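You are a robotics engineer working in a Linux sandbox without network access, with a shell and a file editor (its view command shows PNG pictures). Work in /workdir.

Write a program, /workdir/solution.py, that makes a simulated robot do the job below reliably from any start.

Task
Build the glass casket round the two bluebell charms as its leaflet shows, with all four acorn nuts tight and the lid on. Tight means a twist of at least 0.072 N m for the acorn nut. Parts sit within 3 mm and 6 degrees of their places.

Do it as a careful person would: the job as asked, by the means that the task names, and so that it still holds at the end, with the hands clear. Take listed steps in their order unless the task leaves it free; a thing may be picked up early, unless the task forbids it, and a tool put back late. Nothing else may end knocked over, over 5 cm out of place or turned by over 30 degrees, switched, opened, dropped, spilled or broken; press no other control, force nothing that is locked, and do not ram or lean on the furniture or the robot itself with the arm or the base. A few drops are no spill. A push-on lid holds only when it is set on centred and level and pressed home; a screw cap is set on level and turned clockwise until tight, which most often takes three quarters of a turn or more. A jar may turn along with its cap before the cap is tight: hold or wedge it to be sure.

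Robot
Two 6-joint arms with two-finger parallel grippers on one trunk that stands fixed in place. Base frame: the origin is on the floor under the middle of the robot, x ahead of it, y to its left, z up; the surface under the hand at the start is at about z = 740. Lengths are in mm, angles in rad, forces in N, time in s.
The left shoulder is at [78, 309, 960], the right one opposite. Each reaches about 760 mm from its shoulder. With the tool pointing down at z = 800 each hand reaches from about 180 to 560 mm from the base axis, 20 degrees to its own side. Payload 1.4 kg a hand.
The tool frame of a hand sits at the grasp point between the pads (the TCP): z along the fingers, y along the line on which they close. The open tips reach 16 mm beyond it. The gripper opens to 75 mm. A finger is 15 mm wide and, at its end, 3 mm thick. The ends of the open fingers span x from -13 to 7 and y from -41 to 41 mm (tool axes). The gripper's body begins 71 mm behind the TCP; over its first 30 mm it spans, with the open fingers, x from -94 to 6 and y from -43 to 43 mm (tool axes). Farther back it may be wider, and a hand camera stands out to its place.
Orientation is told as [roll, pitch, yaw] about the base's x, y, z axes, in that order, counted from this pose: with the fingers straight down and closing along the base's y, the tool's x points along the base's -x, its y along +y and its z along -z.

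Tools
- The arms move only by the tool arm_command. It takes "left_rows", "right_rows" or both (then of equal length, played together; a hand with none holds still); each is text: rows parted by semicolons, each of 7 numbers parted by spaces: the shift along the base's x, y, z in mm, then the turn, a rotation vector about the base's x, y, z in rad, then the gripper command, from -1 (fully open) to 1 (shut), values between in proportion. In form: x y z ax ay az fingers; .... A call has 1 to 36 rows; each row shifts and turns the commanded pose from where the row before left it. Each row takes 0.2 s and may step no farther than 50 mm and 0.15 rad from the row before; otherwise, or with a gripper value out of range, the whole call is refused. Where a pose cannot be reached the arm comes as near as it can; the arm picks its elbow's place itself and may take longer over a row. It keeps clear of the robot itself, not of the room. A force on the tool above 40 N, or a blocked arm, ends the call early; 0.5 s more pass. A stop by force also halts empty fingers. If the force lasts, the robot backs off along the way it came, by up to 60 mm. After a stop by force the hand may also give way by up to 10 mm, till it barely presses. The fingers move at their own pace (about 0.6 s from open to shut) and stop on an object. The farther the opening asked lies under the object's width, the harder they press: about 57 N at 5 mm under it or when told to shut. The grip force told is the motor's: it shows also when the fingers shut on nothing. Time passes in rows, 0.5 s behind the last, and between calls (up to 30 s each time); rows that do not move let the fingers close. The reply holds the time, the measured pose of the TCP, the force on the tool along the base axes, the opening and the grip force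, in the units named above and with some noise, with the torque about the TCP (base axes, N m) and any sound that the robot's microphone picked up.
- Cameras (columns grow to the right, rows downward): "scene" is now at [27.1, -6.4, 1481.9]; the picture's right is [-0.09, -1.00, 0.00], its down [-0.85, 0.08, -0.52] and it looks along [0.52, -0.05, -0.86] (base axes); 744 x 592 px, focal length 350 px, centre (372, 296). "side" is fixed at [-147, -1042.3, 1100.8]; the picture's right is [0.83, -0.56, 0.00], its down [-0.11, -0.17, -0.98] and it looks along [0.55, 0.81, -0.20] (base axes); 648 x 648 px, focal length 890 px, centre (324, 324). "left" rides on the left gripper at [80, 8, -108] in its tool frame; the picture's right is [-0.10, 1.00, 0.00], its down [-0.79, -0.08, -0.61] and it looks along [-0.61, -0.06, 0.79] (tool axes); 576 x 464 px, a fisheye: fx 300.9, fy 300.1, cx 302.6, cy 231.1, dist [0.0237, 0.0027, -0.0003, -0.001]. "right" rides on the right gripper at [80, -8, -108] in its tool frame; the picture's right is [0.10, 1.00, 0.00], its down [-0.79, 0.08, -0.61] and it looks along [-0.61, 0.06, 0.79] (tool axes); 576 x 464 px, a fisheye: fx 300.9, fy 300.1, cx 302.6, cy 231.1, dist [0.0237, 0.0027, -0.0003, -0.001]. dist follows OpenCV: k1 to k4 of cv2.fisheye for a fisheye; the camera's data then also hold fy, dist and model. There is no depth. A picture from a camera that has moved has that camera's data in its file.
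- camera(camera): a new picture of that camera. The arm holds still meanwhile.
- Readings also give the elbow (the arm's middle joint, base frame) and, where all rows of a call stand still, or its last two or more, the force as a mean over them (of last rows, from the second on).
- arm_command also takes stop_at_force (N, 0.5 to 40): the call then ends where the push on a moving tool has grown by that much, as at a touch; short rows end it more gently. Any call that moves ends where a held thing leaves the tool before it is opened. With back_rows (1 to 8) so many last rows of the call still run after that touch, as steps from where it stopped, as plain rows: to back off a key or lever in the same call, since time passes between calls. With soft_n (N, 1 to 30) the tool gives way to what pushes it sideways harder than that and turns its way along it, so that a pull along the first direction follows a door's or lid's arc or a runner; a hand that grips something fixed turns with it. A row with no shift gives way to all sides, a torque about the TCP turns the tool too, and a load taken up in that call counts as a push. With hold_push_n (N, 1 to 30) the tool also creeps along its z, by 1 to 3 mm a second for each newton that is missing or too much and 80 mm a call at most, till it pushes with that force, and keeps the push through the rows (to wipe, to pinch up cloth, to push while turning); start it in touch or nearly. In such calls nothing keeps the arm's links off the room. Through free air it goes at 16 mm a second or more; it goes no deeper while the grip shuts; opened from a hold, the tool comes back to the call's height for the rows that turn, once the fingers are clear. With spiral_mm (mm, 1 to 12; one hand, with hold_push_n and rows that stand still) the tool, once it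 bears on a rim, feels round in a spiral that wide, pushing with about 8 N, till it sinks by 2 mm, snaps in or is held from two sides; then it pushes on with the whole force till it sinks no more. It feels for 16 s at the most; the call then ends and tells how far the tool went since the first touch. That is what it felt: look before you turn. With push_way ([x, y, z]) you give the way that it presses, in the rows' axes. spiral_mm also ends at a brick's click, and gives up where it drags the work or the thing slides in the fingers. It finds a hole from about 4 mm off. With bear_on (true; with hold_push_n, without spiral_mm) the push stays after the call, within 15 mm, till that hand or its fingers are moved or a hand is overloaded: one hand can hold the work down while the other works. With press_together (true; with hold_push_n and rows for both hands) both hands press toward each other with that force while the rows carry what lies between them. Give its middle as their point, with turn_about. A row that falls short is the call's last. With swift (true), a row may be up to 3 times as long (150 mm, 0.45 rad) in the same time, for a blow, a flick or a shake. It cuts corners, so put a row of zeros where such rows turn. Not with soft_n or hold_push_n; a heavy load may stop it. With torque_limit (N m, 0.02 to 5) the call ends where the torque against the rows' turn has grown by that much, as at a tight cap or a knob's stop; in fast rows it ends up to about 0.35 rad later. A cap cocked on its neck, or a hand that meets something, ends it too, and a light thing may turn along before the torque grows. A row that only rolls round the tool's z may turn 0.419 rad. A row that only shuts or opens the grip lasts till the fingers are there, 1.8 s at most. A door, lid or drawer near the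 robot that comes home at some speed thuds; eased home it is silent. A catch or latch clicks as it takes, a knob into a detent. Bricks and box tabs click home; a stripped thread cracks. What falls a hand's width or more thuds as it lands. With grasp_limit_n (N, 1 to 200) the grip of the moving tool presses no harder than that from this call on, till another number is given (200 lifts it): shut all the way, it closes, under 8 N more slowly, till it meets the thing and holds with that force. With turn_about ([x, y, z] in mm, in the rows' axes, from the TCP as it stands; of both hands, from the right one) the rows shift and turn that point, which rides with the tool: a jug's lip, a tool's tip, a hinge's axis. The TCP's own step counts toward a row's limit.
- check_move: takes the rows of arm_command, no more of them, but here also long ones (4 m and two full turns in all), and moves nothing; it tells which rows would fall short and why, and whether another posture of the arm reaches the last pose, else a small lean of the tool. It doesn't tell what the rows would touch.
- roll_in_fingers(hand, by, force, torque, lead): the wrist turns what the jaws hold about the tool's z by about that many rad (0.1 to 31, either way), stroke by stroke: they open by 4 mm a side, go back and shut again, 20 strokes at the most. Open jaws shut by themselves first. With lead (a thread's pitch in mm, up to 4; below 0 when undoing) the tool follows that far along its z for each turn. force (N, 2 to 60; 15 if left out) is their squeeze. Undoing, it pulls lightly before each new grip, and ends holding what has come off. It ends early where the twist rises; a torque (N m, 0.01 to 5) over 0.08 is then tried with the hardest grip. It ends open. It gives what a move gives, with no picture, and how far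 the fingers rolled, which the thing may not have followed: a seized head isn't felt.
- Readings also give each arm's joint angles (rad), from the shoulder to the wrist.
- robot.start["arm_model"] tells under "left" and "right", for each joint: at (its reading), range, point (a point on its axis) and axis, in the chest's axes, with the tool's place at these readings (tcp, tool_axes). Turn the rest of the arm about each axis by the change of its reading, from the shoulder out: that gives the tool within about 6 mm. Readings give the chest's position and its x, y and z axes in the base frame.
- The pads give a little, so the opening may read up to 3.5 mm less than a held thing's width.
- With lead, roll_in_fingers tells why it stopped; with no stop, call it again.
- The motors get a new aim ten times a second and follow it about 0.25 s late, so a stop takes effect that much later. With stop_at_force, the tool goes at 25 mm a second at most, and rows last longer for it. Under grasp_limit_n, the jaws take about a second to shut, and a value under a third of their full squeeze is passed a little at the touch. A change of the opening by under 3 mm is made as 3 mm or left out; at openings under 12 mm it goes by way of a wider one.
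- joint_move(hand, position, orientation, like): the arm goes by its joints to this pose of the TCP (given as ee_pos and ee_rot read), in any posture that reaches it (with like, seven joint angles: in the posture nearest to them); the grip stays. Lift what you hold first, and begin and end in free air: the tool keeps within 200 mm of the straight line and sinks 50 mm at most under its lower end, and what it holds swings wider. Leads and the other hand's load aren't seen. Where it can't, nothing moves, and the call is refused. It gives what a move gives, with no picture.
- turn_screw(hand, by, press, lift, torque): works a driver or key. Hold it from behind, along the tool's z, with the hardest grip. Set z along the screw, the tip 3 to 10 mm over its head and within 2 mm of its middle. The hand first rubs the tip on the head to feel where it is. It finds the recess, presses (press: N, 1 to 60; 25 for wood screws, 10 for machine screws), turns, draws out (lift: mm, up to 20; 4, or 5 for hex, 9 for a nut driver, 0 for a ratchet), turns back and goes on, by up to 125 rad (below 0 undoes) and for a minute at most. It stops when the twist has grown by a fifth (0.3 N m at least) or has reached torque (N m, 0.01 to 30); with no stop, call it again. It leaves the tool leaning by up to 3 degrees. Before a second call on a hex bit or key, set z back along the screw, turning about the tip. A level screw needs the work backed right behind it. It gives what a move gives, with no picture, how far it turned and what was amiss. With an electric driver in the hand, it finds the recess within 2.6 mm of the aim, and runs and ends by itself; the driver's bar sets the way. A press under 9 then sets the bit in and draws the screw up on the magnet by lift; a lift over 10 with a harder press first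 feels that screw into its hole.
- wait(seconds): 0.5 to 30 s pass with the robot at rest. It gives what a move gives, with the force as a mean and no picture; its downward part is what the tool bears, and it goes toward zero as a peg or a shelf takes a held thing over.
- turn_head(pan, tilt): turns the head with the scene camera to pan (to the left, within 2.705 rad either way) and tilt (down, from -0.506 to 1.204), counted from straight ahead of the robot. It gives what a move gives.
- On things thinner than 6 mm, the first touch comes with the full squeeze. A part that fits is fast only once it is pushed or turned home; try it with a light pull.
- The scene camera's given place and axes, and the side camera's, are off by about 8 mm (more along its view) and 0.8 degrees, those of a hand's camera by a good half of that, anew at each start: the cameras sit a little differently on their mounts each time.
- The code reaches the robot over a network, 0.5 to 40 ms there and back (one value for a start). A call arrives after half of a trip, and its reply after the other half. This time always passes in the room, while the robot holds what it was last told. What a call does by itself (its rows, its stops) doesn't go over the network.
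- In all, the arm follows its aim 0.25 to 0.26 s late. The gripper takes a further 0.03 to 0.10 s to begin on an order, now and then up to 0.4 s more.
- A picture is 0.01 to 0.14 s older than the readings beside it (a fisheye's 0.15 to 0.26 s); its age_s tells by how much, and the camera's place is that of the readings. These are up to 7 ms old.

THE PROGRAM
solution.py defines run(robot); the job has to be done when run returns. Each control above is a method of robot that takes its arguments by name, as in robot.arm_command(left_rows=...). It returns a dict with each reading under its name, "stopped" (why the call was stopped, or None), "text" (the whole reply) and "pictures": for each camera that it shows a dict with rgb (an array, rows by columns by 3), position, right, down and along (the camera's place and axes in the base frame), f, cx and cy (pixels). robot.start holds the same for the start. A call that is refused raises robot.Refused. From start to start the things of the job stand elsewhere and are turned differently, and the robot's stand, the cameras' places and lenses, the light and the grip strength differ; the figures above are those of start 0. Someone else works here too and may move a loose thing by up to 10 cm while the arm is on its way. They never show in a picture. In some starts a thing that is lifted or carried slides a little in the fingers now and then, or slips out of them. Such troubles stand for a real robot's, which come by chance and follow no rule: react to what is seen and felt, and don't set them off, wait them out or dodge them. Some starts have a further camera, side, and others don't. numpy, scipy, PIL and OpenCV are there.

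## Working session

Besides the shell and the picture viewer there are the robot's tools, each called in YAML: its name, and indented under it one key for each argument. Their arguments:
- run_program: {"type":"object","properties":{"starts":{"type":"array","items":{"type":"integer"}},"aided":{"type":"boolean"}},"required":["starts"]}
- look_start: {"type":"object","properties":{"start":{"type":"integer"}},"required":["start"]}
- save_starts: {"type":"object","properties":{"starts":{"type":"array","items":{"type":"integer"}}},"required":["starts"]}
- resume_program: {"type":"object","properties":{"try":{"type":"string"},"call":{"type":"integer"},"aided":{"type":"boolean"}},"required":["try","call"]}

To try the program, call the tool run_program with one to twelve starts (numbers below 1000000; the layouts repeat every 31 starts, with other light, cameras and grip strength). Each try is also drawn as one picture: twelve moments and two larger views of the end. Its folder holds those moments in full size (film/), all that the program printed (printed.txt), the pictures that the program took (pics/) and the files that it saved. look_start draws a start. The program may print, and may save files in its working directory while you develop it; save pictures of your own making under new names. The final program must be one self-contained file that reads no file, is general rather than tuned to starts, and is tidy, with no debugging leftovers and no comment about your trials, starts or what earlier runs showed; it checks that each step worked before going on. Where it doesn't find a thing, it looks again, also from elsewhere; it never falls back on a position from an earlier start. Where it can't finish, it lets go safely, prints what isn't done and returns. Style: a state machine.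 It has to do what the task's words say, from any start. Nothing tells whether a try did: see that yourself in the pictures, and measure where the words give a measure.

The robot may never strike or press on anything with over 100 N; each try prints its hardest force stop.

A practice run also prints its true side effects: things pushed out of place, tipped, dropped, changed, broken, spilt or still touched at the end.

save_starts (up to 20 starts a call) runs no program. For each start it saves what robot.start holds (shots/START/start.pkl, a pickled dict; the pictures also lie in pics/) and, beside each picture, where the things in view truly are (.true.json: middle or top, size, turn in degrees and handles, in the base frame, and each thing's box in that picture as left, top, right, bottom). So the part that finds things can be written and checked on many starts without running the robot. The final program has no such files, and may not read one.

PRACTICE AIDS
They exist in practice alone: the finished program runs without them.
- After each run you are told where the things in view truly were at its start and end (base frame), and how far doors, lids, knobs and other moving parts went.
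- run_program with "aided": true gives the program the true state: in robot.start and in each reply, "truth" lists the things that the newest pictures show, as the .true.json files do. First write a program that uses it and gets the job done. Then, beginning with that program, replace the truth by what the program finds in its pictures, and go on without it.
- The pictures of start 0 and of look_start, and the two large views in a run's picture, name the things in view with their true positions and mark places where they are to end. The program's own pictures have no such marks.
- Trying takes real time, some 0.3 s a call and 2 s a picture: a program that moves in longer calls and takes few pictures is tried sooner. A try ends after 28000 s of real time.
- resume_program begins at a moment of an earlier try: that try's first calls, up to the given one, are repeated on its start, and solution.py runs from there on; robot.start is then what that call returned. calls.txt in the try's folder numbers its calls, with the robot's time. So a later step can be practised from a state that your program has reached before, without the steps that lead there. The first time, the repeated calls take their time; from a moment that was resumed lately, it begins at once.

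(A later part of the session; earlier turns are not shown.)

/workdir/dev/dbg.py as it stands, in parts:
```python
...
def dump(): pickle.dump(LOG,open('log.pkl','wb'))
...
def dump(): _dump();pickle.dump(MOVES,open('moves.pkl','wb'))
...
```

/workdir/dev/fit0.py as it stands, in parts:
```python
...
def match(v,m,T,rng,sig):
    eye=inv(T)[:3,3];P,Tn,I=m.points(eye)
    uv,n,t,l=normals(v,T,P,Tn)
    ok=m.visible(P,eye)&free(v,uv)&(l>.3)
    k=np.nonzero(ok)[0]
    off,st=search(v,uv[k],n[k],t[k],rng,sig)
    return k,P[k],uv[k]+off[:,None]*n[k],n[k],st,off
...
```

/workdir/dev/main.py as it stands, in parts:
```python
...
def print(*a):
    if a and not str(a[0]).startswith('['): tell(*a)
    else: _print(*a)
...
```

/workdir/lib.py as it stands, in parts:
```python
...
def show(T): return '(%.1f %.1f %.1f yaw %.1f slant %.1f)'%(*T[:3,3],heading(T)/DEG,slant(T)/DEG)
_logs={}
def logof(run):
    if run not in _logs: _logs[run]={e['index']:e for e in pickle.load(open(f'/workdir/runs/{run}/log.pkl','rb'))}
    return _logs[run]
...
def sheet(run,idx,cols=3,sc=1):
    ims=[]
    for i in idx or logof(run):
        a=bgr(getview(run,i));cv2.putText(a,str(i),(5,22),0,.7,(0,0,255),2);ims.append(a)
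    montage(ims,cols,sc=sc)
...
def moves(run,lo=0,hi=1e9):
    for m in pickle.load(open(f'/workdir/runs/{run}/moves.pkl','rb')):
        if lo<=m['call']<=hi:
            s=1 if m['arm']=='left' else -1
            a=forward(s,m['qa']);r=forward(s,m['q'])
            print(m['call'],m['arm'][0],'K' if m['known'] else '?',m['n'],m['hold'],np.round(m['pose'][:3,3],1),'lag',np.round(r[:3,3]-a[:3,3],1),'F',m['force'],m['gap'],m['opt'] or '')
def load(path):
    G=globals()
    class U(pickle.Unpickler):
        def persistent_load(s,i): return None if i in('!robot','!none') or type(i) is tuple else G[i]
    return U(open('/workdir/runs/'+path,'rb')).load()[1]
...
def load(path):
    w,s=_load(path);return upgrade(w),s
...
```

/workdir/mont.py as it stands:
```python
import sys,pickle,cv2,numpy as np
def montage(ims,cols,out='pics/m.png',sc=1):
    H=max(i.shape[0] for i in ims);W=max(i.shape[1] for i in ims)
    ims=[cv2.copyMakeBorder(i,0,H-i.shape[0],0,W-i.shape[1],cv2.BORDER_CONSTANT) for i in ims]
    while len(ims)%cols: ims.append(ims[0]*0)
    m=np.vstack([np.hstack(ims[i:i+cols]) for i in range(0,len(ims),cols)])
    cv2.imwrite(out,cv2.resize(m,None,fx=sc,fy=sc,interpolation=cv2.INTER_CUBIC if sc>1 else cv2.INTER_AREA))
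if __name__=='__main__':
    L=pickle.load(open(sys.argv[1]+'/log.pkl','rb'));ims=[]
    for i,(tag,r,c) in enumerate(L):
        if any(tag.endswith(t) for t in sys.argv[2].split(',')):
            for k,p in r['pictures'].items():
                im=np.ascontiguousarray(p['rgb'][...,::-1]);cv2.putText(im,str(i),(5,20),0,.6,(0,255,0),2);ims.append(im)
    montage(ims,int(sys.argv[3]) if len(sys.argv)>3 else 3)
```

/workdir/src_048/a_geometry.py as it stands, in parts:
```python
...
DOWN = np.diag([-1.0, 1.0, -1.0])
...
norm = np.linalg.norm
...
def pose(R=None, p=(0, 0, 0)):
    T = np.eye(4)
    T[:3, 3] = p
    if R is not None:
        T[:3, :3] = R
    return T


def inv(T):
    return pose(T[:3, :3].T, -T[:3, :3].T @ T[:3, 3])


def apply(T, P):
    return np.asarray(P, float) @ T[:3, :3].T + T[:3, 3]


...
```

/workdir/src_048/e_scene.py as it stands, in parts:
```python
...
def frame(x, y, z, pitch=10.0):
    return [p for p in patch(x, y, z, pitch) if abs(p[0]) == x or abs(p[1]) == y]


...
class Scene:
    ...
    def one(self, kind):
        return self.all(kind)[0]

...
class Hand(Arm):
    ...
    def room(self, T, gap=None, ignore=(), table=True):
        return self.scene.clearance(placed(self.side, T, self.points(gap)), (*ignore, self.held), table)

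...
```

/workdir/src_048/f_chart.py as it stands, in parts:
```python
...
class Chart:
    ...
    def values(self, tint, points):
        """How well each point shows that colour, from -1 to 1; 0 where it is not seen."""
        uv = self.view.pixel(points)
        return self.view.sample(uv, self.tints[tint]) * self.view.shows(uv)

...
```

View /workdir/pics/m.png

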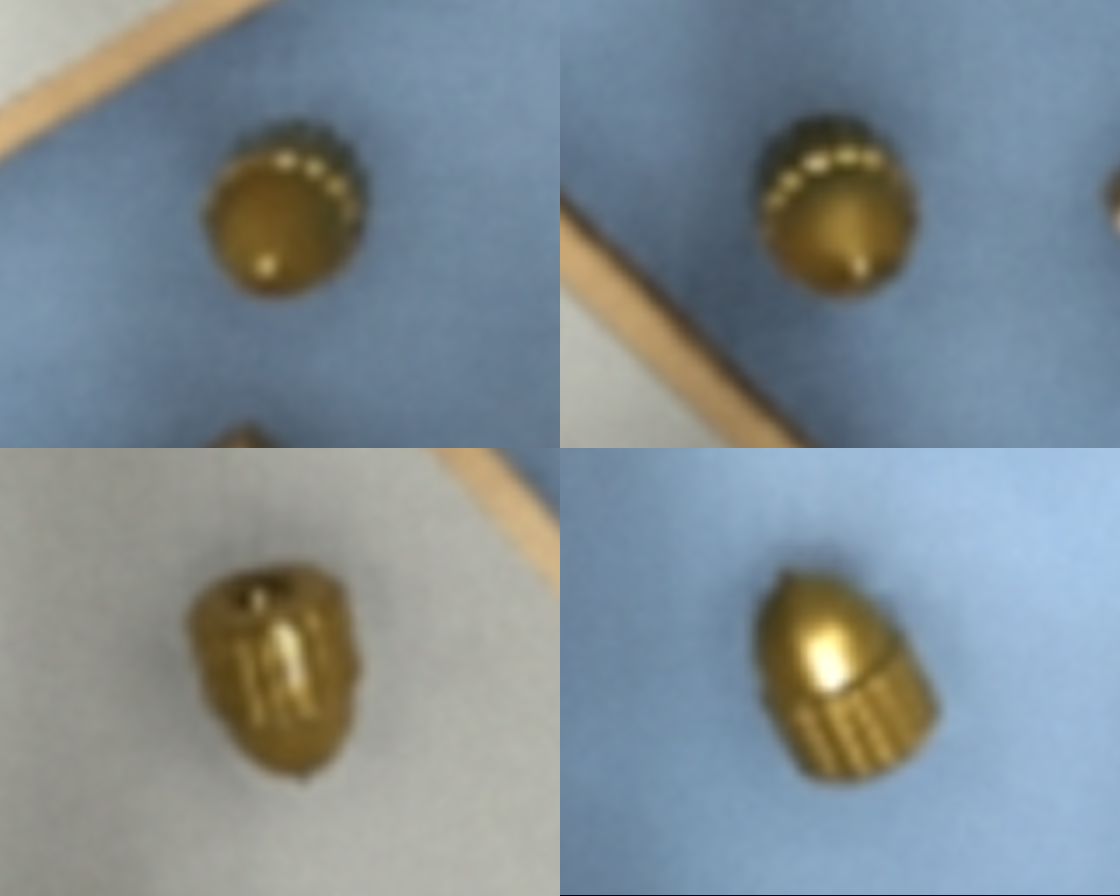

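```bash
cd /workdir && sed -n 1,118p src/b_vision.py | grep -n -A22 "def lit\|def brass\|def showing"; export OMP_NUM_THREADS=1; cat > t.py <<'EOF'
from lib import *
import re
rows=[]
for run in sorted(glob.glob('runs/048_*')):
    r=os.path.basename(run)
    try: L=logof(r)
    except Exception as e: print(r,e);continue
    for l in open(run+'/detail.txt'):
        m=re.match(r'\[(\d+)\]\s+study (.) nut ([-\d.]+) \(([-\d.]+) ([-\d.]+) ([-\d.]+) yaw \S+ slant ([\d.]+)',l)
        if m:
            i=int(m[1]);p=np.array([float(m[4]),float(m[5])]);tr=L[i]['truth']
            d,t=min(((norm(np.array(t['centre'][:2])-p),t) for t in tr),key=lambda x:x[0])
            rows.append((r[-3:],i,float(m[3]),float(m[7]),t['name'],round(d),t.get('tilt')))
    _logs.clear() if False else None
    import lib;lib._logs.clear()
pickle.dump(rows,open('rows.pkl','wb'))
good=[r for r in rows if r[4]=='acorn nut' and r[5]<22]
for up in (0,90):
    s=np.array([r[2] for r in good if abs(r[3]-up)<10]);print(up,len(s),np.percentile(s,[0,5,25,50,75,100]))
print([r for r in good if r[2]<.8])
print(sorted([r for r in rows if r not in good],key=lambda r:-r[2])[:25])
EOF
python3 t.py
```

```text
75:    def brass(self, gain=200):
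76-        """The same view, showing only how yellow each pixel is."""
77-        return self.showing(gain * (self.image[..., 1] - self.image[..., 2]) / (self.image.sum(2) + 6))
78-
79:    def showing(self, grey):
80-        view = copy.copy(self)
81-        view.image, view.maps = np.repeat(grey[..., None], 3, 2), None
82-        return view
83-
84:    def lit(self, place, radius=35.0):
85-        """The same view, brightened so that the surroundings of that place are of middling brightness."""
86-        a = np.arange(60) * 2.4
87-        uv = self.pixel(place + radius * np.sqrt(a / a[-1])[:, None] * np.c_[np.cos(a), np.sin(a), 0 * a])
88-        uv, view = uv[self.shows(uv)], copy.copy(self)
89-        if len(uv):
90-            gain = np.clip(130 / (np.median(self.sample(uv[None]).mean(2)) + 1), 1, 4)
91-            view.image, view.maps = self.image * np.float32(gain), None
92-        return view
93-
94-    def without(self, *bodies, margin=3):
95-        """The same view with the outlines of convex bodies (corners in the base frame) left out."""
96-        view = copy.copy(self)
97-        view.hidden, view.maps = self.hidden.copy(), None
98-        for body in bodies:
99-            view.hide(apply(inv(self.pose), body), margin)
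100-        return view
101-
102-
103-# ---------------------------------------------------------------- edge models
104-
105-def box_corners(low, high):
106-    return np.array(list(itertools.product(*zip(low, high))), float)
0 131 [0.66 0.69 0.73 0.8  0.86 0.98]
90 188 [0.51 0.67 0.92 1.06 1.15 1.31]
[('155', 924, 0.79, 0.0, 'acorn nut', 1, 0), ('158', 74, 0.69, 0.0, 'acorn nut', 1, 0), ('158', 76, 0.71, 0.0, 'acorn nut', 1, 0), ('158', 80, 0.69, 0.0, 'acorn nut', 1, 0), ('158', 82, 0.73, 0.0, 'acorn nut', 1, 0), ('158', 125, 0.68, 0.0, 'acorn nut', 1, 0), ('158', 127, 0.72, 0.0, 'acorn nut', 1, 0), ('158', 131, 0.67, 0.0, 'acorn nut', 1, 0), ('158', 133, 0.74, 0.0, 'acorn nut', 1, 0), ('158', 177, 0.69, 0.0, 'acorn nut', 1, 0), ('158', 179, 0.72, 0.0, 'acorn nut', 1, 0), ('158', 183, 0.7, 0.0, 'acorn nut', 1, 0), ('158', 185, 0.75, 0.0, 'acorn nut', 1, 0), ('158', 227, 0.71, 0.0, 'acorn nut', 1, 0), ('158', 229, 0.74, 0.0, 'acorn nut', 1, 0), ('158', 234, 0.72, 0.0, 'acorn nut', 1, 0), ('158', 236, 0.74, 0.0, 'acorn nut', 1, 0), ('158', 278, 0.71, 0.0, 'acorn nut', 1, 0), ('158', 280, 0.74, 0.0, 'acorn nut', 1, 0), ('158', 284, 0.66, 0.0, 'acorn nut', 1, 0), ('158', 286, 0.71, 0.0, 'acorn nut', 1, 0), ('158', 329, 0.7, 0.0, 'acorn nut', 1, 0), ('158', 331, 0.74, 0.0, 'acorn nut', 1, 0), ('158', 335, 0.69, 0.0, 'acorn nut', 1, 0), ('158', 337, 0.72, 0.0, 'acorn nut', 1, 0), ('158', 380, 0.77, 0.0, 'acorn nut', 1, 0), ('158', 383, 0.76, 0.0, 'acorn nut', 1, 0), ('158', 387, 0.69, 0.0, 'acorn nut', 1, 0), ('158', 389, 0.73, 0.0, 'acorn nut', 1, 0), ('158', 431, 0.71, 0.0, 'acorn nut', 1, 0), ('158', 433, 0.73, 0.0, 'acorn nut', 1, 0), ('158', 437, 0.66, 0.0, 'acorn nut', 1, 0), ('158', 439, 0.71, 0.0, 'acorn nut', 1, 0), ('158', 484, 0.7, 0.0, 'acorn nut', 1, 0), ('158',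 486, 0.76, 0.0, 'acorn nut', 1, 0), ('158', 490, 0.68, 0.0, 'acorn nut', 1, 0), ('158', 492, 0.75, 0.0, 'acorn nut', 1, 0), ('158', 534, 0.68, 0.0, 'acorn nut', 1, 0), ('158', 537, 0.72, 0.0, 'acorn nut', 1, 0), ('158', 541, 0.67, 0.0, 'acorn nut', 1, 0), ('158', 543, 0.73, 0.0, 'acorn nut', 1, 0), ('158', 585, 0.73, 0.0, 'acorn nut', 0, 0), ('158', 587, 0.74, 0.0, 'acorn nut', 1, 0), ('158', 591, 0.73, 0.0, 'acorn nut', 1, 0), ('158', 594, 0.75, 0.0, 'acorn nut', 1, 0), ('159', 914, 0.73, 0.0, 'acorn nut', 1, 0), ('159', 916, 0.75, 0.0, 'acorn nut', 3, 0), ('159', 1071, 0.74, 0.0, 'acorn nut', 2, 0), ('159', 1073, 0.73, 0.0, 'acorn nut', 2, 0), ('161', 628, 0.76, 0.0, 'acorn nut', 1, 0), ('161', 928, 0.77, 0.0, 'acorn nut', 1, 0), ('163', 518, 0.79, 0.0, 'acorn nut', 1, 0), ('164', 512, 0.79, 0.0, 'acorn nut', 1, 0), ('164', 514, 0.78, 0.0, 'acorn nut', 1, 0), ('164', 843, 0.78, 0.0, 'acorn nut', 1, 0), ('166', 681, 0.79, 0.0, 'acorn nut', 1, 0), ('166', 683, 0.79, 0.0, 'acorn nut', 1, 0), ('177', 1120, 0.66, 90.0, 'acorn nut', 6, 90), ('177', 1141, 0.64, 90.0, 'acorn nut', 5, 90), ('177', 1190, 0.65, 90.0, 'acorn nut', 6, 90), ('177', 1196, 0.69, 90.0, 'acorn nut', 6, 90), ('177', 1231, 0.65, 90.0, 'acorn nut', 6, 90), ('177', 1248, 0.56, 90.0, 'acorn nut', 6, 90), ('177', 1282, 0.67, 90.0, 'acorn nut', 6, 90), ('177', 1296, 0.7, 90.0, 'acorn nut', 5, 90), ('177', 1348, 0.65, 90.0, 'acorn nut', 6, 90), ('177', 1354, 0.68, 90.0, 'acorn nut', 6, 90), ('177', 1412, 0.67, 90.0, 'acorn nut', 6, 90), ('177', 1427, 0.66, 90.0, 'acorn nut', 5, 90), ('177', 1450, 0.71, 90.0, 'acorn nut', 6, 90), ('177', 1468, 0.67, 90.0, 'acorn nut', 6, 90), ('177', 1502, 0.51, 90.0, 'acorn nut', 15, 90), ('177', 1517, 0.67, 90.0, 'acorn nut', 6, 90), ('177', 1552, 0.67, 90.0, 'acorn nut', 6,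 90), ('177', 1570, 0.63, 90.0, 'acorn nut', 6, 90), ('179', 787, 0.75, 0.0, 'acorn nut', 1, 0), ('179', 789, 0.77, 0.0, 'acorn nut', 2, 0), ('179', 1086, 0.76, 0.0, 'acorn nut', 1, 0), ('185', 712, 0.77, 0.0, 'acorn nut', 1, 0), ('185', 1023, 0.77, 0.0, 'acorn nut', 1, 0), ('185', 1170, 0.76, 0.0, 'acorn nut', 1, 0)]
[]
```

```bash
cd /workdir && export OMP_NUM_THREADS=1; python3 - <<'EOF'
from lib import *
r='048_start177'
L=logof(r)
for i in [k for k in L if 1040<k<1112]:
    print(i,[(t['name'][:5],t['centre'],t.get('tilt')) for t in L[i]['truth'] if 'nut' in t['name'] or 'base' in t['name']])
moves(r,1066,1097)
sheet(r,[1066,1084,1090,1103,1105,1108],3,0.8)
EOF
```

```text
1049 [('caske', [367.0, -48.0, 773.0], 0), ('acorn', [338.0, -109.0, 812.0], 0), ('acorn', [519.0, -453.0, 746.0], 90), ('acorn', [412.0, -99.0, 812.0], 0), ('acorn', [397.0, 14.0, 819.0], 1)]
1056 [('caske', [367.0, -48.0, 773.0], 0), ('acorn', [338.0, -109.0, 812.0], 0), ('acorn', [519.0, -453.0, 746.0], 90), ('acorn', [412.0, -99.0, 812.0], 0), ('acorn', [396.0, 13.0, 820.0], 0)]
1066 [('caske', [367.0, -48.0, 773.0], 0), ('acorn', [338.0, -109.0, 812.0], 0), ('acorn', [519.0, -453.0, 746.0], 90), ('acorn', [412.0, -99.0, 812.0], 0), ('acorn', [398.0, 14.0, 819.0], 1)]
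1084 [('caske', [368.0, -46.0, 773.0], 0), ('acorn', [339.0, -107.0, 812.0], 0), ('acorn', [519.0, -453.0, 746.0], 90), ('acorn', [412.0, -98.0, 812.0], 0), ('acorn', [403.0, 14.0, 817.0], 6)]
1090 [('caske', [368.0, -46.0, 773.0], 0), ('acorn', [339.0, -107.0, 812.0], 0), ('acorn', [519.0, -453.0, 746.0], 90), ('acorn', [412.0, -98.0, 812.0], 0), ('acorn', [420.0, 6.0, 746.0], 90)]
1103 [('caske', [367.0, -46.0, 773.0], 0), ('acorn', [339.0, -107.0, 812.0], 0), ('acorn', [519.0, -453.0, 746.0], 90), ('acorn', [412.0, -97.0, 812.0], 0), ('acorn', [420.0, 6.0, 746.0], 90)]
1105 [('caske', [367.0, -46.0, 773.0], 0), ('acorn', [339.0, -107.0, 812.0], 0), ('acorn', [519.0, -453.0, 746.0], 90), ('acorn', [412.0, -97.0, 812.0], 0), ('acorn', [420.0, 6.0, 746.0], 90)]
1108 [('caske', [367.0, -46.0, 773.0], 0), ('acorn', [339.0, -107.0, 812.0], 0), ('acorn', [519.0, -453.0, 746.0], 90), ('acorn', [412.0, -97.0, 812.0], 0), ('acorn', [420.0, 6.0, 746.0], 90)]
1110 [('caske', [367.0, -46.0, 773.0], 0), ('acorn', [339.0, -107.0, 812.0], 0), ('acorn', [519.0, -453.0, 746.0], 90), ('acorn', [412.0, -97.0, 812.0], 0), ('acorn', [420.0, 6.0, 746.0], 90)]
1067 l K 1 1 [395.8  16.  824. ] lag [-1.2 -0.6 -2.3] F [ 1.3 -1.5 -0.8] 11.4 
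1068 l K 1 1 [396.8  15.6 825.5] lag [-1.4 -0.7 -3.6] F [ 3.7 -3.7  0.1] 11.4 
1069 l K 1 1 [397.6  17.  827.4] lag [-1.1  0.4 -3. ] F [ 1.5 -2.2 -1. ] 11.4 
1070 l K 1 1 [397.6  16.6 826.9] lag [-0.5  1.2 -3.5] F [ 2.4 -0.8 -0.2] 11.4 
1071 l K 1 1 [397.6  16.4 826.8] lag [-0.5  1.3 -3.6] F [-0.7  0.1 -0.1] 11.4 
1072 l K 1 1 [397.5  15.9 827. ] lag [ 0.   1.5 -3.4] F [ 0.1 -0.3 -0.4] 11.4 
1073 l K 1 1 [397.4  15.5 827. ] lag [ 0.3  1.1 -3.4] F [ 0.4 -0.9 -0.5] 11.4 
1074 l K 1 1 [397.   16.1 827.6] lag [ 0.3  1.5 -2.8] F [-0.1  0.2 -0.2] 11.4 
1075 l K 0 1 [397.1  16.  827.7] lag [ 0.3  1.4 -2.7] F [ 0.4  0.2 -0.5] 11.4 
1076 l K 1 1 [397.   15.5 827.7] lag [ 0.2  1.1 -0.2] F [ 0.8 -0.4 -0.3] 11.4 
1077 l K 1 1 [397.5  15.  826.7] lag [0.9 0.4 1.3] F [-0.2  0.   0.1] 11.4 
1078 l K 1 1 [397.2  15.2 825.1] lag [ 1.  -0.1  2.2] F [-0.4 -0.2 -0.2] 11.4 
1079 l K 1 1 [396.8  15.6 823.8] lag [ 1.  -0.1  3.4] F [ 1.4 -0.9  3.7] 11.4 
1080 l K 1 1 [396.8  15.6 823.7] lag [ 0.7 -0.2  5.8] F [ 1.1 -1.2  2.6] 11.4 
1081 l K 1 1 [396.8  15.4 823.6] lag [ 0.6 -0.5  8.2] F [1.  0.2 4.2] 11.4 
1082 l K 30 2 [400.3  13.6 823.6] lag [ 4.4 -1.2  7.2] F [-0.3 -1.6  1.9] 11.4 
1083 l K 0 1 [400.3  13.6 823.6] lag [ 4.4 -1.2  7.2] F [ 0.8 -1.5  1.9] 11.4 
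1085 l K 1 3 [398.2  14.4 822. ] lag [ 2.2 -0.2  2.8] F [ 2.1 -3.4 -0.3] 26.4 
1086 l K 1 0 [395.7  16.2 840.4] lag [-0.6  1.4 -5. ] F [-0.3  0.1 -1.2] 26.4 
1088 l K 37 2 [397.   14.4 848.5] lag [ 0.6 -0.7  3.2] F [-1.4 -0.3  1. ] 26.4 
1091 l K 2 1 [396.9  15.4 826.2] lag [ 0.2 -1.7  4.1] F [-1.   0.4 -1. ] 26.4 
1092 l K 1 1 [396.1  17.1 822.8] lag [-0.6 -1.1  3.3] F [-5.2  2.5 -0.2] 26.4 
1093 l K 1 0 [396.4  17.6 823.1] lag [-0.3 -0.5  0.3] F [-0.1 -0.8  0.6] 26.4 
1094 l K 0 2 [396.3  17.7 823.5] lag [-0.5 -0.6  0.7] F [ 0.  -0.3  0.4] 0.0 {'grasp_limit_n': 11}
1095 l K 1 3 [396.8  17.  822.2] lag [-0.7  0.6  2.4] F [-0.7  0.4  0.3] 26.0 
1096 l K 1 0 [395.7  17.3 839.8] lag [-2.   0.8 -6. ] F [-2.6  2.9 -1.4] 26.0 
1097 l K 0 2 [397.   16.7 841. ] lag [-0.7  0.1 -4.8] F [ 0.2  0.5 -0.6] 26.0 
```

View /workdir/pics/m.png

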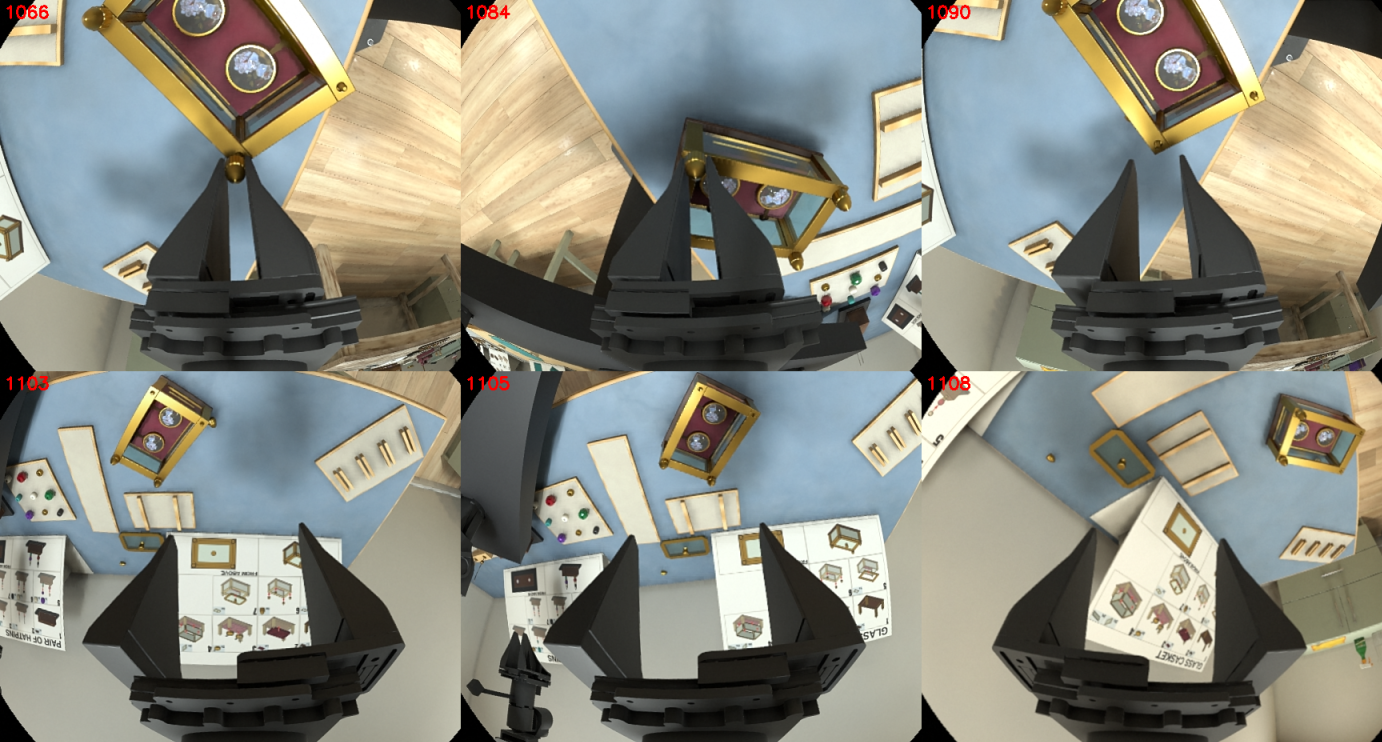

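```bash
cd /workdir && sed -n 1,139p src/g_handling.py; for r in runs/048_* runs/046_*; do grep -hE "on stud|started|pulled" $r/detail.txt | awk '/on stud/{printf "%s ", $4} /started/{gsub(/[\[\]]/,""); printf "(%.1f z%.1f %s) ", sqrt($3*$3+$4*$4), $5, substr($6,1,1)} /pulled/{printf "PULL %s; ", $3}'; echo; done
```

```text
# ---------------------------------------------------------------- ways to hold the parts

TIP_CORNERS = np.array([(6.7, 0, 16.8), (-4.2, 0, 16.2)])
TILTS = np.arange(-35, 46, 5) * DEG
QUARTERS = np.arange(4) * np.pi / 2
HALVES = QUARTERS[::2]
COVERS = ("rim", "lid")


class Grip:
    """The tool's pose on a thing, with the width between the pads and the opening to come in with.

    The fingertips go no lower than `floor`; at 0, they feel for what the thing lies on.
    """

    def __init__(self, point, yaw, tilt, depth, floor, width, opening, force, cost=0.0, lean=0.0):
        T = hand_pose((0, 0, 0), yaw, tilt, lean)
        T[:3, 3] = point - T[:3, :3] @ (1, 0, 16.5 - depth)
        T[2, 3] += max(floor - apply(T, TIP_CORNERS)[:, 2].min(), 0)
        self.pose, self.tilt, self.width, self.opening, self.force, self.cost = T, tilt, width, opening, force, cost
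        self.feels = apply(T, TIP_CORNERS)[:, 2].min() < 0.01 and floor == 0


def grips(thing):
    if thing.kind == "base":
        return [Grip((x, y, 47), yaw, tilt, 12, 0, 12, 34, 60, abs(tilt) * 10)
                for x, y in STUDS for yaw in QUARTERS for tilt in TILTS]
    if thing.kind == "cushion":
        return [Grip((0, 0, 6), yaw, tilt, 4, 2, 58, 75, 35, abs(tilt - 0.1) * 10) for yaw in HALVES for tilt in TILTS]
    if thing.kind == "charm":
        across = [Grip((0, 0, 3), yaw + turn, tilt, 4.5, 0, 34, 46, 25, abs(tilt) * 10 + abs(turn) * 2)
                  for yaw in HALVES for turn in np.arange(-45, 46, 15) * DEG for tilt in TILTS]
        # From the disc's far side to the tip of the bail.
        along = [Grip(rz(turn) @ (15 * np.cos(turn) - 6, -15 * np.sin(turn), 3), yaw + turn + np.pi / 2, tilt, 4.5, 0, 34, 66, 25,
                      abs(tilt) * 10 + 8 + abs(turn) * 15) for yaw in HALVES for turn in np.arange(-15, 16, 5) * DEG for tilt in TILTS]
        return across + along
    if thing.kind == "lid":
        return [Grip((0, 0, 21), yaw, tilt, 7, 12, 14, 34, 40, abs(tilt) * 10 + 6 * abs(np.cos(yaw)))
                for yaw in np.arange(12) * np.pi / 6 for tilt in TILTS]
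    if thing.kind == "rim":
        bars = [(x, y, 0) for x in (-15, 0, 15) for y in (37.5, -37.5)]
        bars += [(x, y, np.pi / 2) for x in (57.5, -57.5) for y in (-15, 0, 15)]
        floor = -4 if thing.place[2] > TABLE + 8 else 0
        return [Grip((x, y, 2), along + yaw, tilt, 5, floor, 13, 24, 60, abs(tilt) * 8 + np.hypot(x, y) / 15 - 2.5)
                for x, y, along in bars for yaw in HALVES for tilt in TILTS]
    if thing.kind == "nut":
        return upright_nut_grips(TILTS) if stands(thing) else LYING_NUT_GRIPS
    return [Grip((0, 0, PANE_HEIGHT - 7), yaw, tilt, 8, 0, 3, 20, 50, abs(tilt) * 10) for yaw in HALVES for tilt in TILTS]


def seating_grips(thing):
    """The grips from which the camera sees well enough how a part goes to its seat."""
    choices = [grip for grip in grips(thing) if thing.kind != "charm" or abs(grip.tilt) < 21 * DEG and grip.opening < 50]
    for grip in choices if thing.kind in COVERS else ():
        grip.cost += max(grip.tilt / DEG - 20, 0)
    return choices


def rail_grips(lean=0.0):
    """Grips on the rack's rails. One that leans must be light, or it would tip the rack."""
    return [Grip((0, (k - 1.5) * PANE_PITCH, 15), yaw, tilt, 4, 10, 15.8, 30, 8 if lean else 40, abs(tilt) * 10, lean)
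            for k in range(4) for yaw in HALVES for tilt in TILTS]


def casket_grips():
    """Grips on the middle of a bar of the seated rim, to slide the casket by."""
    bars = [(0, y, 0) for y in (37.5, -37.5)] + [(x, 0, np.pi / 2) for x in (57.5, -57.5)]
    return [Grip((x, y, POST_TOP + 2), along + yaw, tilt, 4, 0, 13, 24, 40, abs(tilt) * 10)
            for x, y, along in bars for yaw in HALVES for tilt in TILTS if abs(tilt) < (0.2 if x else 0.45)]


def rake_grips(rim):
    """Grips near the end of one of the rim's bars, with the fingers pointing along it. A short bar needs a deeper one."""
    tilts, deep = np.arange(35, 56, 4) * DEG, -4 if rim.place[2] > TABLE + 8 else -1.5
    return [Grip((-39.5 * s, y, 2.7), (1 - s) * np.pi / 2, tilt, 0, -1.5, 13, 24, 60)
            for s in (1, -1) for y in (37.5, -37.5) for tilt in tilts] + [
            Grip((x, -19 * s, 2.7), s * np.pi / 2, tilt, 3.5, deep, 13, 24, 60, 15)
            for s in (1, -1) for x in (57.5, -57.5) for tilt in tilts]


def upright_nut_grips(tilts):
    return [Grip((0, 0, 4), yaw, tilt, 5.5, 0, 12.8, 26, 30, abs(tilt) * 10)
            for yaw in np.arange(24) * np.pi / 12 for tilt in tilts]


def lying_nut_grip(yaw, skew, tilt, aside=0.0):
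    """A grip across a lying nut. `pointing` tells how far the fingers lean toward its flat end."""
    width = 12.8 * np.cos(skew) + 16 * abs(np.sin(skew))
    grip = Grip(rz(yaw + skew) @ (aside, 0, 6.4), yaw + skew, tilt, 7, 0, 12.8, width + 14, 30, abs(tilt) * 4 + abs(skew) * 15 + abs(aside))
    grip.pointing = -tilt * np.cos(yaw) * (skew == aside == 0)
    if skew == aside == 0:
        grip.pose[0, 3] -= apply(grip.pose, TIP_CORNERS)[:, 0].min() + NUT_MIDDLE - 0.6 if grip.pointing > 0.2 else 2
    grip.pose = inv(lying((0, 0), 0, 0)) @ grip.pose
    return grip


LYING_NUT_GRIPS = [lying_nut_grip(*way) for way in itertools.product(HALVES, np.arange(-80, 81, 20) * DEG, TILTS)]
LYING_NUT_GRIPS += [lying_nut_grip(*way) for way in itertools.product(HALVES, np.arange(-80, 91, 10) * DEG, TILTS[1::3], (-3, 3))]
UPRIGHTING_GRIPS = [grip for grip in LYING_NUT_GRIPS if grip.pointing > 0.4]


def edge_grips(nut):
    """Shallow grips on a nut that lies against a board, with one fingertip on that board."""
    choices = [copy.copy(grip) for grip in grips(nut)]
    for grip in choices:
        grip.pose = inv(nut.pose) @ shift(z=BOARD) @ nut.pose @ grip.pose
    return choices


class Plan:
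    def __init__(self, arm, grip, target, cost):
        self.arm, self.grip, self.target, self.cost = arm, grip, target, cost


def reach_cost(arm, T, lift=15):
    """How near the arm is to the end of its reach at a pose, and that much above it."""
    spare = arm.spare(T)
    if spare >= 8:
        spare = min(spare, arm.spare(shift(z=lift) @ T))
    return np.inf if spare < 8 or arm.distance(T[:3, 3]) < 130 else max(45 - spare, 0) ** 2 / 150


def seating_cost(arm, T):
    return 2 * reach_cost(arm, T, 60)


def failure_cost(arm, grip, thing):
    return 6 * sum(other is arm and norm(between(failed.pose, grip.pose)[3:]) < 0.22 for other, failed in thing.failures)


def room_cost(arm, T, gap, thing, ignore=()):
    """How tight it is for the hand to come down to a pose."""
    points = placed(arm.side, T, hand_points(gap))
    if thing.kind in ("charm", "nut"):
        points[:, 2] = np.maximum(points[:, 2], points[:, 2].min() + 5)
    ignore = [thing, *thing.parts, *ignore]
    room = min(arm.scene.clearance(points + (0, 0, z), ignore, table=False) for z in (0, 12, 30))
3.18 (0.5 z2.7 T) 2.82 (0.5 z2.0 T) 3.34 (0.6 z3.8 T) 3.58 (0.2 z1.9 T) 
4.07 (1.0 z2.0 T) 3.51 (1.1 z2.1 T) 

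2.33 (0.6 z2.8 T) 2.79 (0.4 z3.7 T) 3.53 (1.1 z2.9 T) 3.35 (0.3 z2.6 T) 
3.04 (0.6 z2.7 T) 2.85 (0.8 z4.0 T) 3.84 (0.6 z2.7 T) 3.68 (0.8 z2.0 T) 
3.15 (0.9 z3.4 T) 3.17 (0.5 z3.3 T) 3.09 (0.2 z2.2 T) 3.97 (0.9 z3.8 T) 
3.1 (0.5 z2.5 T) 4.26 (7.2 z5.5 F) PULL False; 3.76 (0.8 z3.8 T) 3.65 (0.6 z2.3 T) 2.47 (0.4 z1.9 T) 
3.14 (1.0 z3.4 T) 3.76 (0.2 z3.0 T) 3.14 (0.7 z1.7 T) 2.97 (0.2 z3.4 T) 
4.23 (0.7 z3.5 T) 3.62 (0.8 z2.2 T) 3.76 (0.1 z3.7 T) 3.55 (0.7 z2.4 T) 
4.05 (0.5 z3.2 T) 3.35 (0.8 z3.9 T) 5.18 (3.2 z5.0 T) 
3.53 (1.1 z3.6 T) 3.06 (2.0 z0.8 T) 3.5 (2.1 z0.9 T) 4.23 (0.5 z3.0 T) 
3.25 (0.7 z2.9 T) 2.59 (1.2 z2.8 T) 3.14 (0.4 z1.8 T) 3.23 (0.2 z2.4 T) 
2.69 (0.2 z3.0 T) 3.98 (0.2 z2.7 T) 3.04 (0.7 z3.5 T) 3.73 (0.3 z3.2 T) 
3.31 (0.5 z4.2 T) 3.99 (0.5 z4.4 T) 3.49 (1.5 z3.1 T) 3.08 (0.6 z3.0 T) 
2.97 (1.1 z2.4 T) 2.52 (0.5 z3.1 T) 3.93 (1.8 z3.2 T) 3.29 (0.7 z3.3 T) 
2.96 (1.0 z2.1 T) 3.2 (0.8 z3.7 T) 3.34 (0.8 z2.3 T) 2.49 (1.1 z3.5 T) 
4.14 (1.1 z2.4 T) 3.21 (0.6 z3.7 T) 3.95 (0.8 z2.8 T) 2.69 (1.8 z3.7 T) 
3.32 (1.8 z3.7 T) 2.73 (0.9 z2.2 T) 3.75 (0.6 z1.6 T) 3.84 (1.4 z2.2 T) 

3.9 (2.0 z2.8 T) 3.39 (0.5 z3.4 T) 3.52 (0.1 z3.6 T) 3.07 (0.7 z1.7 T) 

2.99 (1.4 z2.0 T) 3.35 (0.3 z3.1 T) 2.6 (0.5 z2.3 T) 5.02 (0.2 z3.9 T) 
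3.55 (0.3 z2.5 T) 4.92 (0.2 z3.8 T) 3.15 (1.0 z1.1 T) 2.8 (0.2 z3.1 T) 
```

```bash
cd /workdir && export OMP_NUM_THREADS=1; python3 - <<'EOF'
from lib import *
r='048_start157'
L=logof(r)
for i in (916,920,932):
    print(i,[(t['name'][:8],t['centre'],t['yaw']) for t in L[i]['truth'] if 'nut' in t['name'] or 'base' in t['name']])
moves(r,918,927)
sheet(r,[920,932],2,1)
EOF
ls runs/048_start157/film | head -20; ls runs/048_start157/*.pkl | tail -50 | head -20
```

```text
916 [('casket b', [330.0, -16.0, 773.0], -88.0), ('acorn nu', [369.0, -72.0, 812.0], -14.0), ('acorn nu', [426.0, -153.0, 746.0], 90.0), ('acorn nu', [295.0, -75.0, 812.0], 79.0), ('acorn nu', [378.0, -154.0, 746.0], 7.0)]
920 [('casket b', [330.0, -16.0, 773.0], -88.0), ('acorn nu', [369.0, -72.0, 812.0], -14.0), ('acorn nu', [426.0, -153.0, 746.0], 90.0), ('acorn nu', [295.0, -75.0, 812.0], 79.0), ('acorn nu', [378.0, -154.0, 746.0], 7.0)]
932 [('casket b', [330.0, -17.0, 773.0], -88.0), ('acorn nu', [369.0, -72.0, 812.0], -14.0), ('acorn nu', [426.0, -153.0, 746.0], 90.0), ('acorn nu', [295.0, -75.0, 812.0], 79.0), ('acorn nu', [378.0, -154.0, 746.0], 7.0)]
919 l K 35 2 [ 380.7 -147.1  788.8] lag [1.8 1.4 3.6] F [-0.4 -0.3 -0.3] 27.0 
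921 l K 6 1 [ 380.4 -148.4  776.4] lag [ 6.9  2.4 18.8] F [-1.6  1.9  7.4] 27.0 
922 l ? 6 1 [ 381.8 -145.5  777.1] lag [0. 0. 0.] F [ 0.9 -0.6  1.1] 27.0 
923 l ? 1 1 [ 382.4 -148.1  776. ] lag [ 1.  -2.   1.5] F [-1.   2.7  0.7] 27.0 
924 l ? 1 1 [ 382.5 -148.2  776.1] lag [ 1.9 -1.4  4. ] F [-0.6  1.4  1.4] 27.0 
925 l ? 1 1 [ 382.5 -148.2  776. ] lag [ 1.9 -1.4  6.4] F [-0.8  2.4  2.9] 27.0 
926 l ? 1 1 [ 382.4 -148.3  775.8] lag [ 1.8 -1.4  8.7] F [-0.3  2.4  4.3] 27.0 
927 l ? 0 2 [ 382.4 -148.3  775.8] lag [ 1.8 -1.4  8.7] F [-0.3  2.   4.6] 27.0 
00_0s.png
01_55s.png
02_102s.png
03_182s.png
04_285s.png
05_406s.png
06_613s.png
07_804s.png
08_996s.png
09_1231s.png
10_1443s.png
11_1765s.png
runs/048_start157/ck_0953_return_rack.pkl
runs/048_start157/ck_0962_recover.pkl
runs/048_start157/ck_0965_check_parts.pkl
runs/048_start157/ck_0965_fit_charms.pkl
runs/048_start157/ck_0965_fit_cushion.pkl
runs/048_start157/ck_0965_fit_nuts.pkl
runs/048_start157/ck_0965_fit_panes.pkl
runs/048_start157/ck_0965_fit_rim.pkl
runs/048_start157/ck_0965_gather_nuts.pkl
runs/048_start157/ck_0965_return_rack.pkl
runs/048_start157/ck_0973_recover.pkl
runs/048_start157/ck_0976_check_parts.pkl
runs/048_start157/ck_0976_fit_charms.pkl
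runs/048_start157/ck_0976_fit_cushion.pkl
runs/048_start157/ck_0976_fit_nuts.pkl
runs/048_start157/ck_0976_fit_panes.pkl
runs/048_start157/ck_0976_fit_rim.pkl
runs/048_start157/ck_0976_gather_nuts.pkl
runs/048_start157/ck_0976_return_rack.pkl
runs/048_start157/ck_0985_recover.pkl
```

View /workdir/pics/m.png

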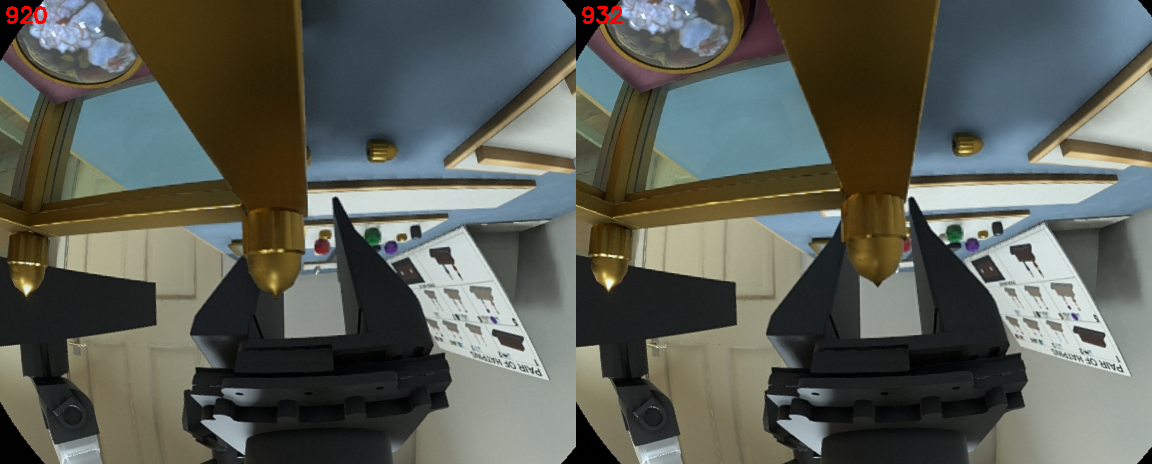

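```bash
cd /workdir && grep -n -B2 -A26 "^def gripper_solids" src/*.py | cut -d- -f3- | head -60; grep -n -A22 "BULK_POINTS =\|^def hand_points" src/c_shapes.py | head -80; export OMP_NUM_THREADS=1; python3 - <<'EOF'
from lib import *
w,s=load('048_start157/ck_0929_fit_nuts.pkl')
M=[m for m in pickle.load(open('runs/048_start157/moves.pkl','rb')) if m['call'] in (926,938,950,962,973,985)]
rim=w.scene.one('rim')
print(w.left.mount)
for m in M:
    T=m['pose'];print(m['call'],show(T@pose(DOWN)),'cam',(T@w.left.mount)[:3,3],'room',w.left.room(T,table=False))
    P=apply(rim.pose,frame(64,44,4,3));Q=apply(inv(T@w.left.mount),P);i=norm(Q,axis=1).argmin();print('  nearest rim pt in cam axes',Q[i],'tool axes',apply(inv(T),P[i]))
    for n in w.nuts.values(): print('  nut top tool',apply(inv(T),apply(n.pose,(0,0,18))))
EOF
```

```text
src/c_shapes.py:147:def gripper_solids(gap):
    """Convex pieces that cover the gripper as its own camera sees it."""
    tip = np.vstack([FINGER_INNER[:3], FINGER_OUTER[:2], (6.8, 0.5, -11.6), (-28, 1, -11.6)])
    root = np.vstack([FINGER_OUTER[1:], tip[-2:], FINGER_INNER[3], (6.8, 3, -72), (-94, 3, -66), (6.8, 26, -72)])
    fingers = [(piece + (0, gap / 2, 0)) * (1, s, 1) for s in (1, -1) for piece in (tip, root)]
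    return fingers + [box_corners((-60, -43, -110), (8, 43, -63))]


def gripper_points():
    """Points on one finger (shut, at y > 0) and on the rest of the hand, for keeping clear of things."""
    finger = []
    for z in (16, 13, 10, 6, 2, -3, -8, -14, -20, -27, -34, -42, -50, -58, -66):
        rear = np.interp(-z, (-16, -2, 34, 50, 62), (-4.5, -17, -50, -72, -94))
        thick = np.interp(-z, (-16, 12, 30, 50, 64), (2.8, 7.7, 15.4, 23.6, 26))
        xs = np.linspace(rear, 6.8, int((6.8 - rear) / 6) + 2)
        finger += [(x, y, z) for x in xs for y in (0.2, thick)]
        finger += [(x, y, z) for x in (rear, 6.8) for y in np.arange(5, thick - 2, 6)]
    body = list(itertools.product(np.linspace(-94, 7, 9), np.linspace(-43, 43, 8), (-71,)))
    body += itertools.product((-94, -44, 7), (-43, 0, 43), (-86, -101))
    body += [(-44 + 33 * np.cos(a), 33 * np.sin(a), z) for a in np.arange(8) * np.pi / 4 for z in (-130, -170, -210)]
    camera = box_corners((-14, -14, -24), (14, 14, 2)) @ CAMERA_AXES.T + (80, 0, -108)
    camera = np.vstack([camera + (0, y, 0) for y in (-8, 8)])
    return np.array(finger), np.vstack([body, camera])


FINGER_POINTS, BODY_POINTS = gripper_points()
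BULK_POINTS = np.vstack([BODY_POINTS, FINGER_POINTS[FINGER_POINTS[:, 2] < -30]])
173:BULK_POINTS = np.vstack([BODY_POINTS, FINGER_POINTS[FINGER_POINTS[:, 2] < -30]])
174-
175-
176-WRIST_POINTS = np.array(list(itertools.product((60, 100), (-30, 30), (-30, 45))) + list(itertools.product((-40, 40), (-40, 40), (45, 110))))
177-
178-
179-def placed(side, T, points):
180-    """Points of the hand at pose T, and those of the wrist's motors behind it."""
181-    wrist = apply(T, WRIST_TO_TCP)
182-    across = unit(np.cross(UP, wrist - shoulder(side)))
183-    outward = unit(np.cross(T[:3, 2], across))
184-    return np.vstack([apply(T, points), wrist + WRIST_POINTS @ (outward, across, np.cross(outward, across))])
185-
186-
187-def limb(side, T):
188-    """Points on the hand at pose T, on the wrist and on the forearm."""
189-    _, joints, axes = chain(side, inverse(side, T)[0])
190-    ring = [32 * (np.cos(a) * axes[2] + np.sin(a) * unit(np.cross(axes[2], joints[3] - joints[2]))) for a in np.arange(8) * np.pi / 4]
191-    forearm = np.linspace(joints[2], joints[3], 8)[:, None] + ring
192-    return np.vstack([placed(side, T, BULK_POINTS), forearm.reshape(-1, 3)])
193-
194-
195:def hand_points(gap):
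196-    finger = FINGER_POINTS + (0, gap / 2, 0)
197-    return np.vstack([finger, finger * (1, -1, 1), BODY_POINTS])
[[  -0.09   -0.79   -0.61   85.45]
 [   1.     -0.08   -0.05    5.9 ]
 [  -0.     -0.61    0.79 -113.07]
 [   0.      0.      0.      1.  ]]
926 (382.4 -148.3 775.8 yaw -84.8 slant 39.2) cam [373.29 -10.85 809.59] room -1.788887815208227
  nearest rim pt in cam axes [ 0.22 -8.1   0.53] tool axes [  91.5     6.71 -107.7 ]
  nut top tool [ 32.67  -3.18 -83.35]
  nut top tool [ 34.48 -77.03 -87.67]
938 (378.7 -147.7 774.8 yaw -83.9 slant 38.9) cam [369.28 -10.41 809.22] room -0.04427599299697249
  nearest rim pt in cam axes [ 4.42 -7.86  1.12] tool axes [  90.56   10.83 -107.4 ]
  nut top tool [ 31.81   0.08 -83.24]
  nut top tool [ 35.09 -73.77 -86.68]
950 (380.0 -150.6 777.1 yaw -84.2 slant 39.9) cam [370.75 -12.7  809.15] room -0.40588683258818037
  nearest rim pt in cam axes [ 3.01 -7.6   1.56] tool axes [  90.21    9.39 -107.2 ]
  nut top tool [ 34.11  -0.92 -83.96]
  nut top tool [ 36.93 -74.77 -87.61]
962 (378.2 -149.3 776.0 yaw -84.3 slant 39.3) cam [370.02 -11.66 809.29] room -0.1261496007716687
  nearest rim pt in cam axes [ 3.77 -7.5   2.68] tool axes [  89.38   10.08 -106.38]
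  nut top tool [ 33.08  -0.1  -83.56]
  nut top tool [ 36.1  -73.99 -86.4 ]
973 (381.9 -150.3 777.5 yaw -83.4 slant 39.9) cam [370.64 -12.54 809.55] room -0.0006329406315899178
  nearest rim pt in cam axes [ 3.06 -7.96  1.87] tool axes [  90.3     9.45 -106.74]
  nut top tool [ 34.29  -1.61 -83.64]
  nut top tool [ 37.78 -75.4  -88.09]
985 (379.2 -149.8 777.8 yaw -84.5 slant 40.0) cam [370.52 -11.88 809.7 ] room 0.12942143926579774
  nearest rim pt in cam axes [ 3.14 -7.99  2.48] tool axes [  89.94    9.5  -106.24]
  nut top tool [ 33.82  -0.49 -82.93]
  nut top tool [ 36.24 -74.36 -86.52]
```

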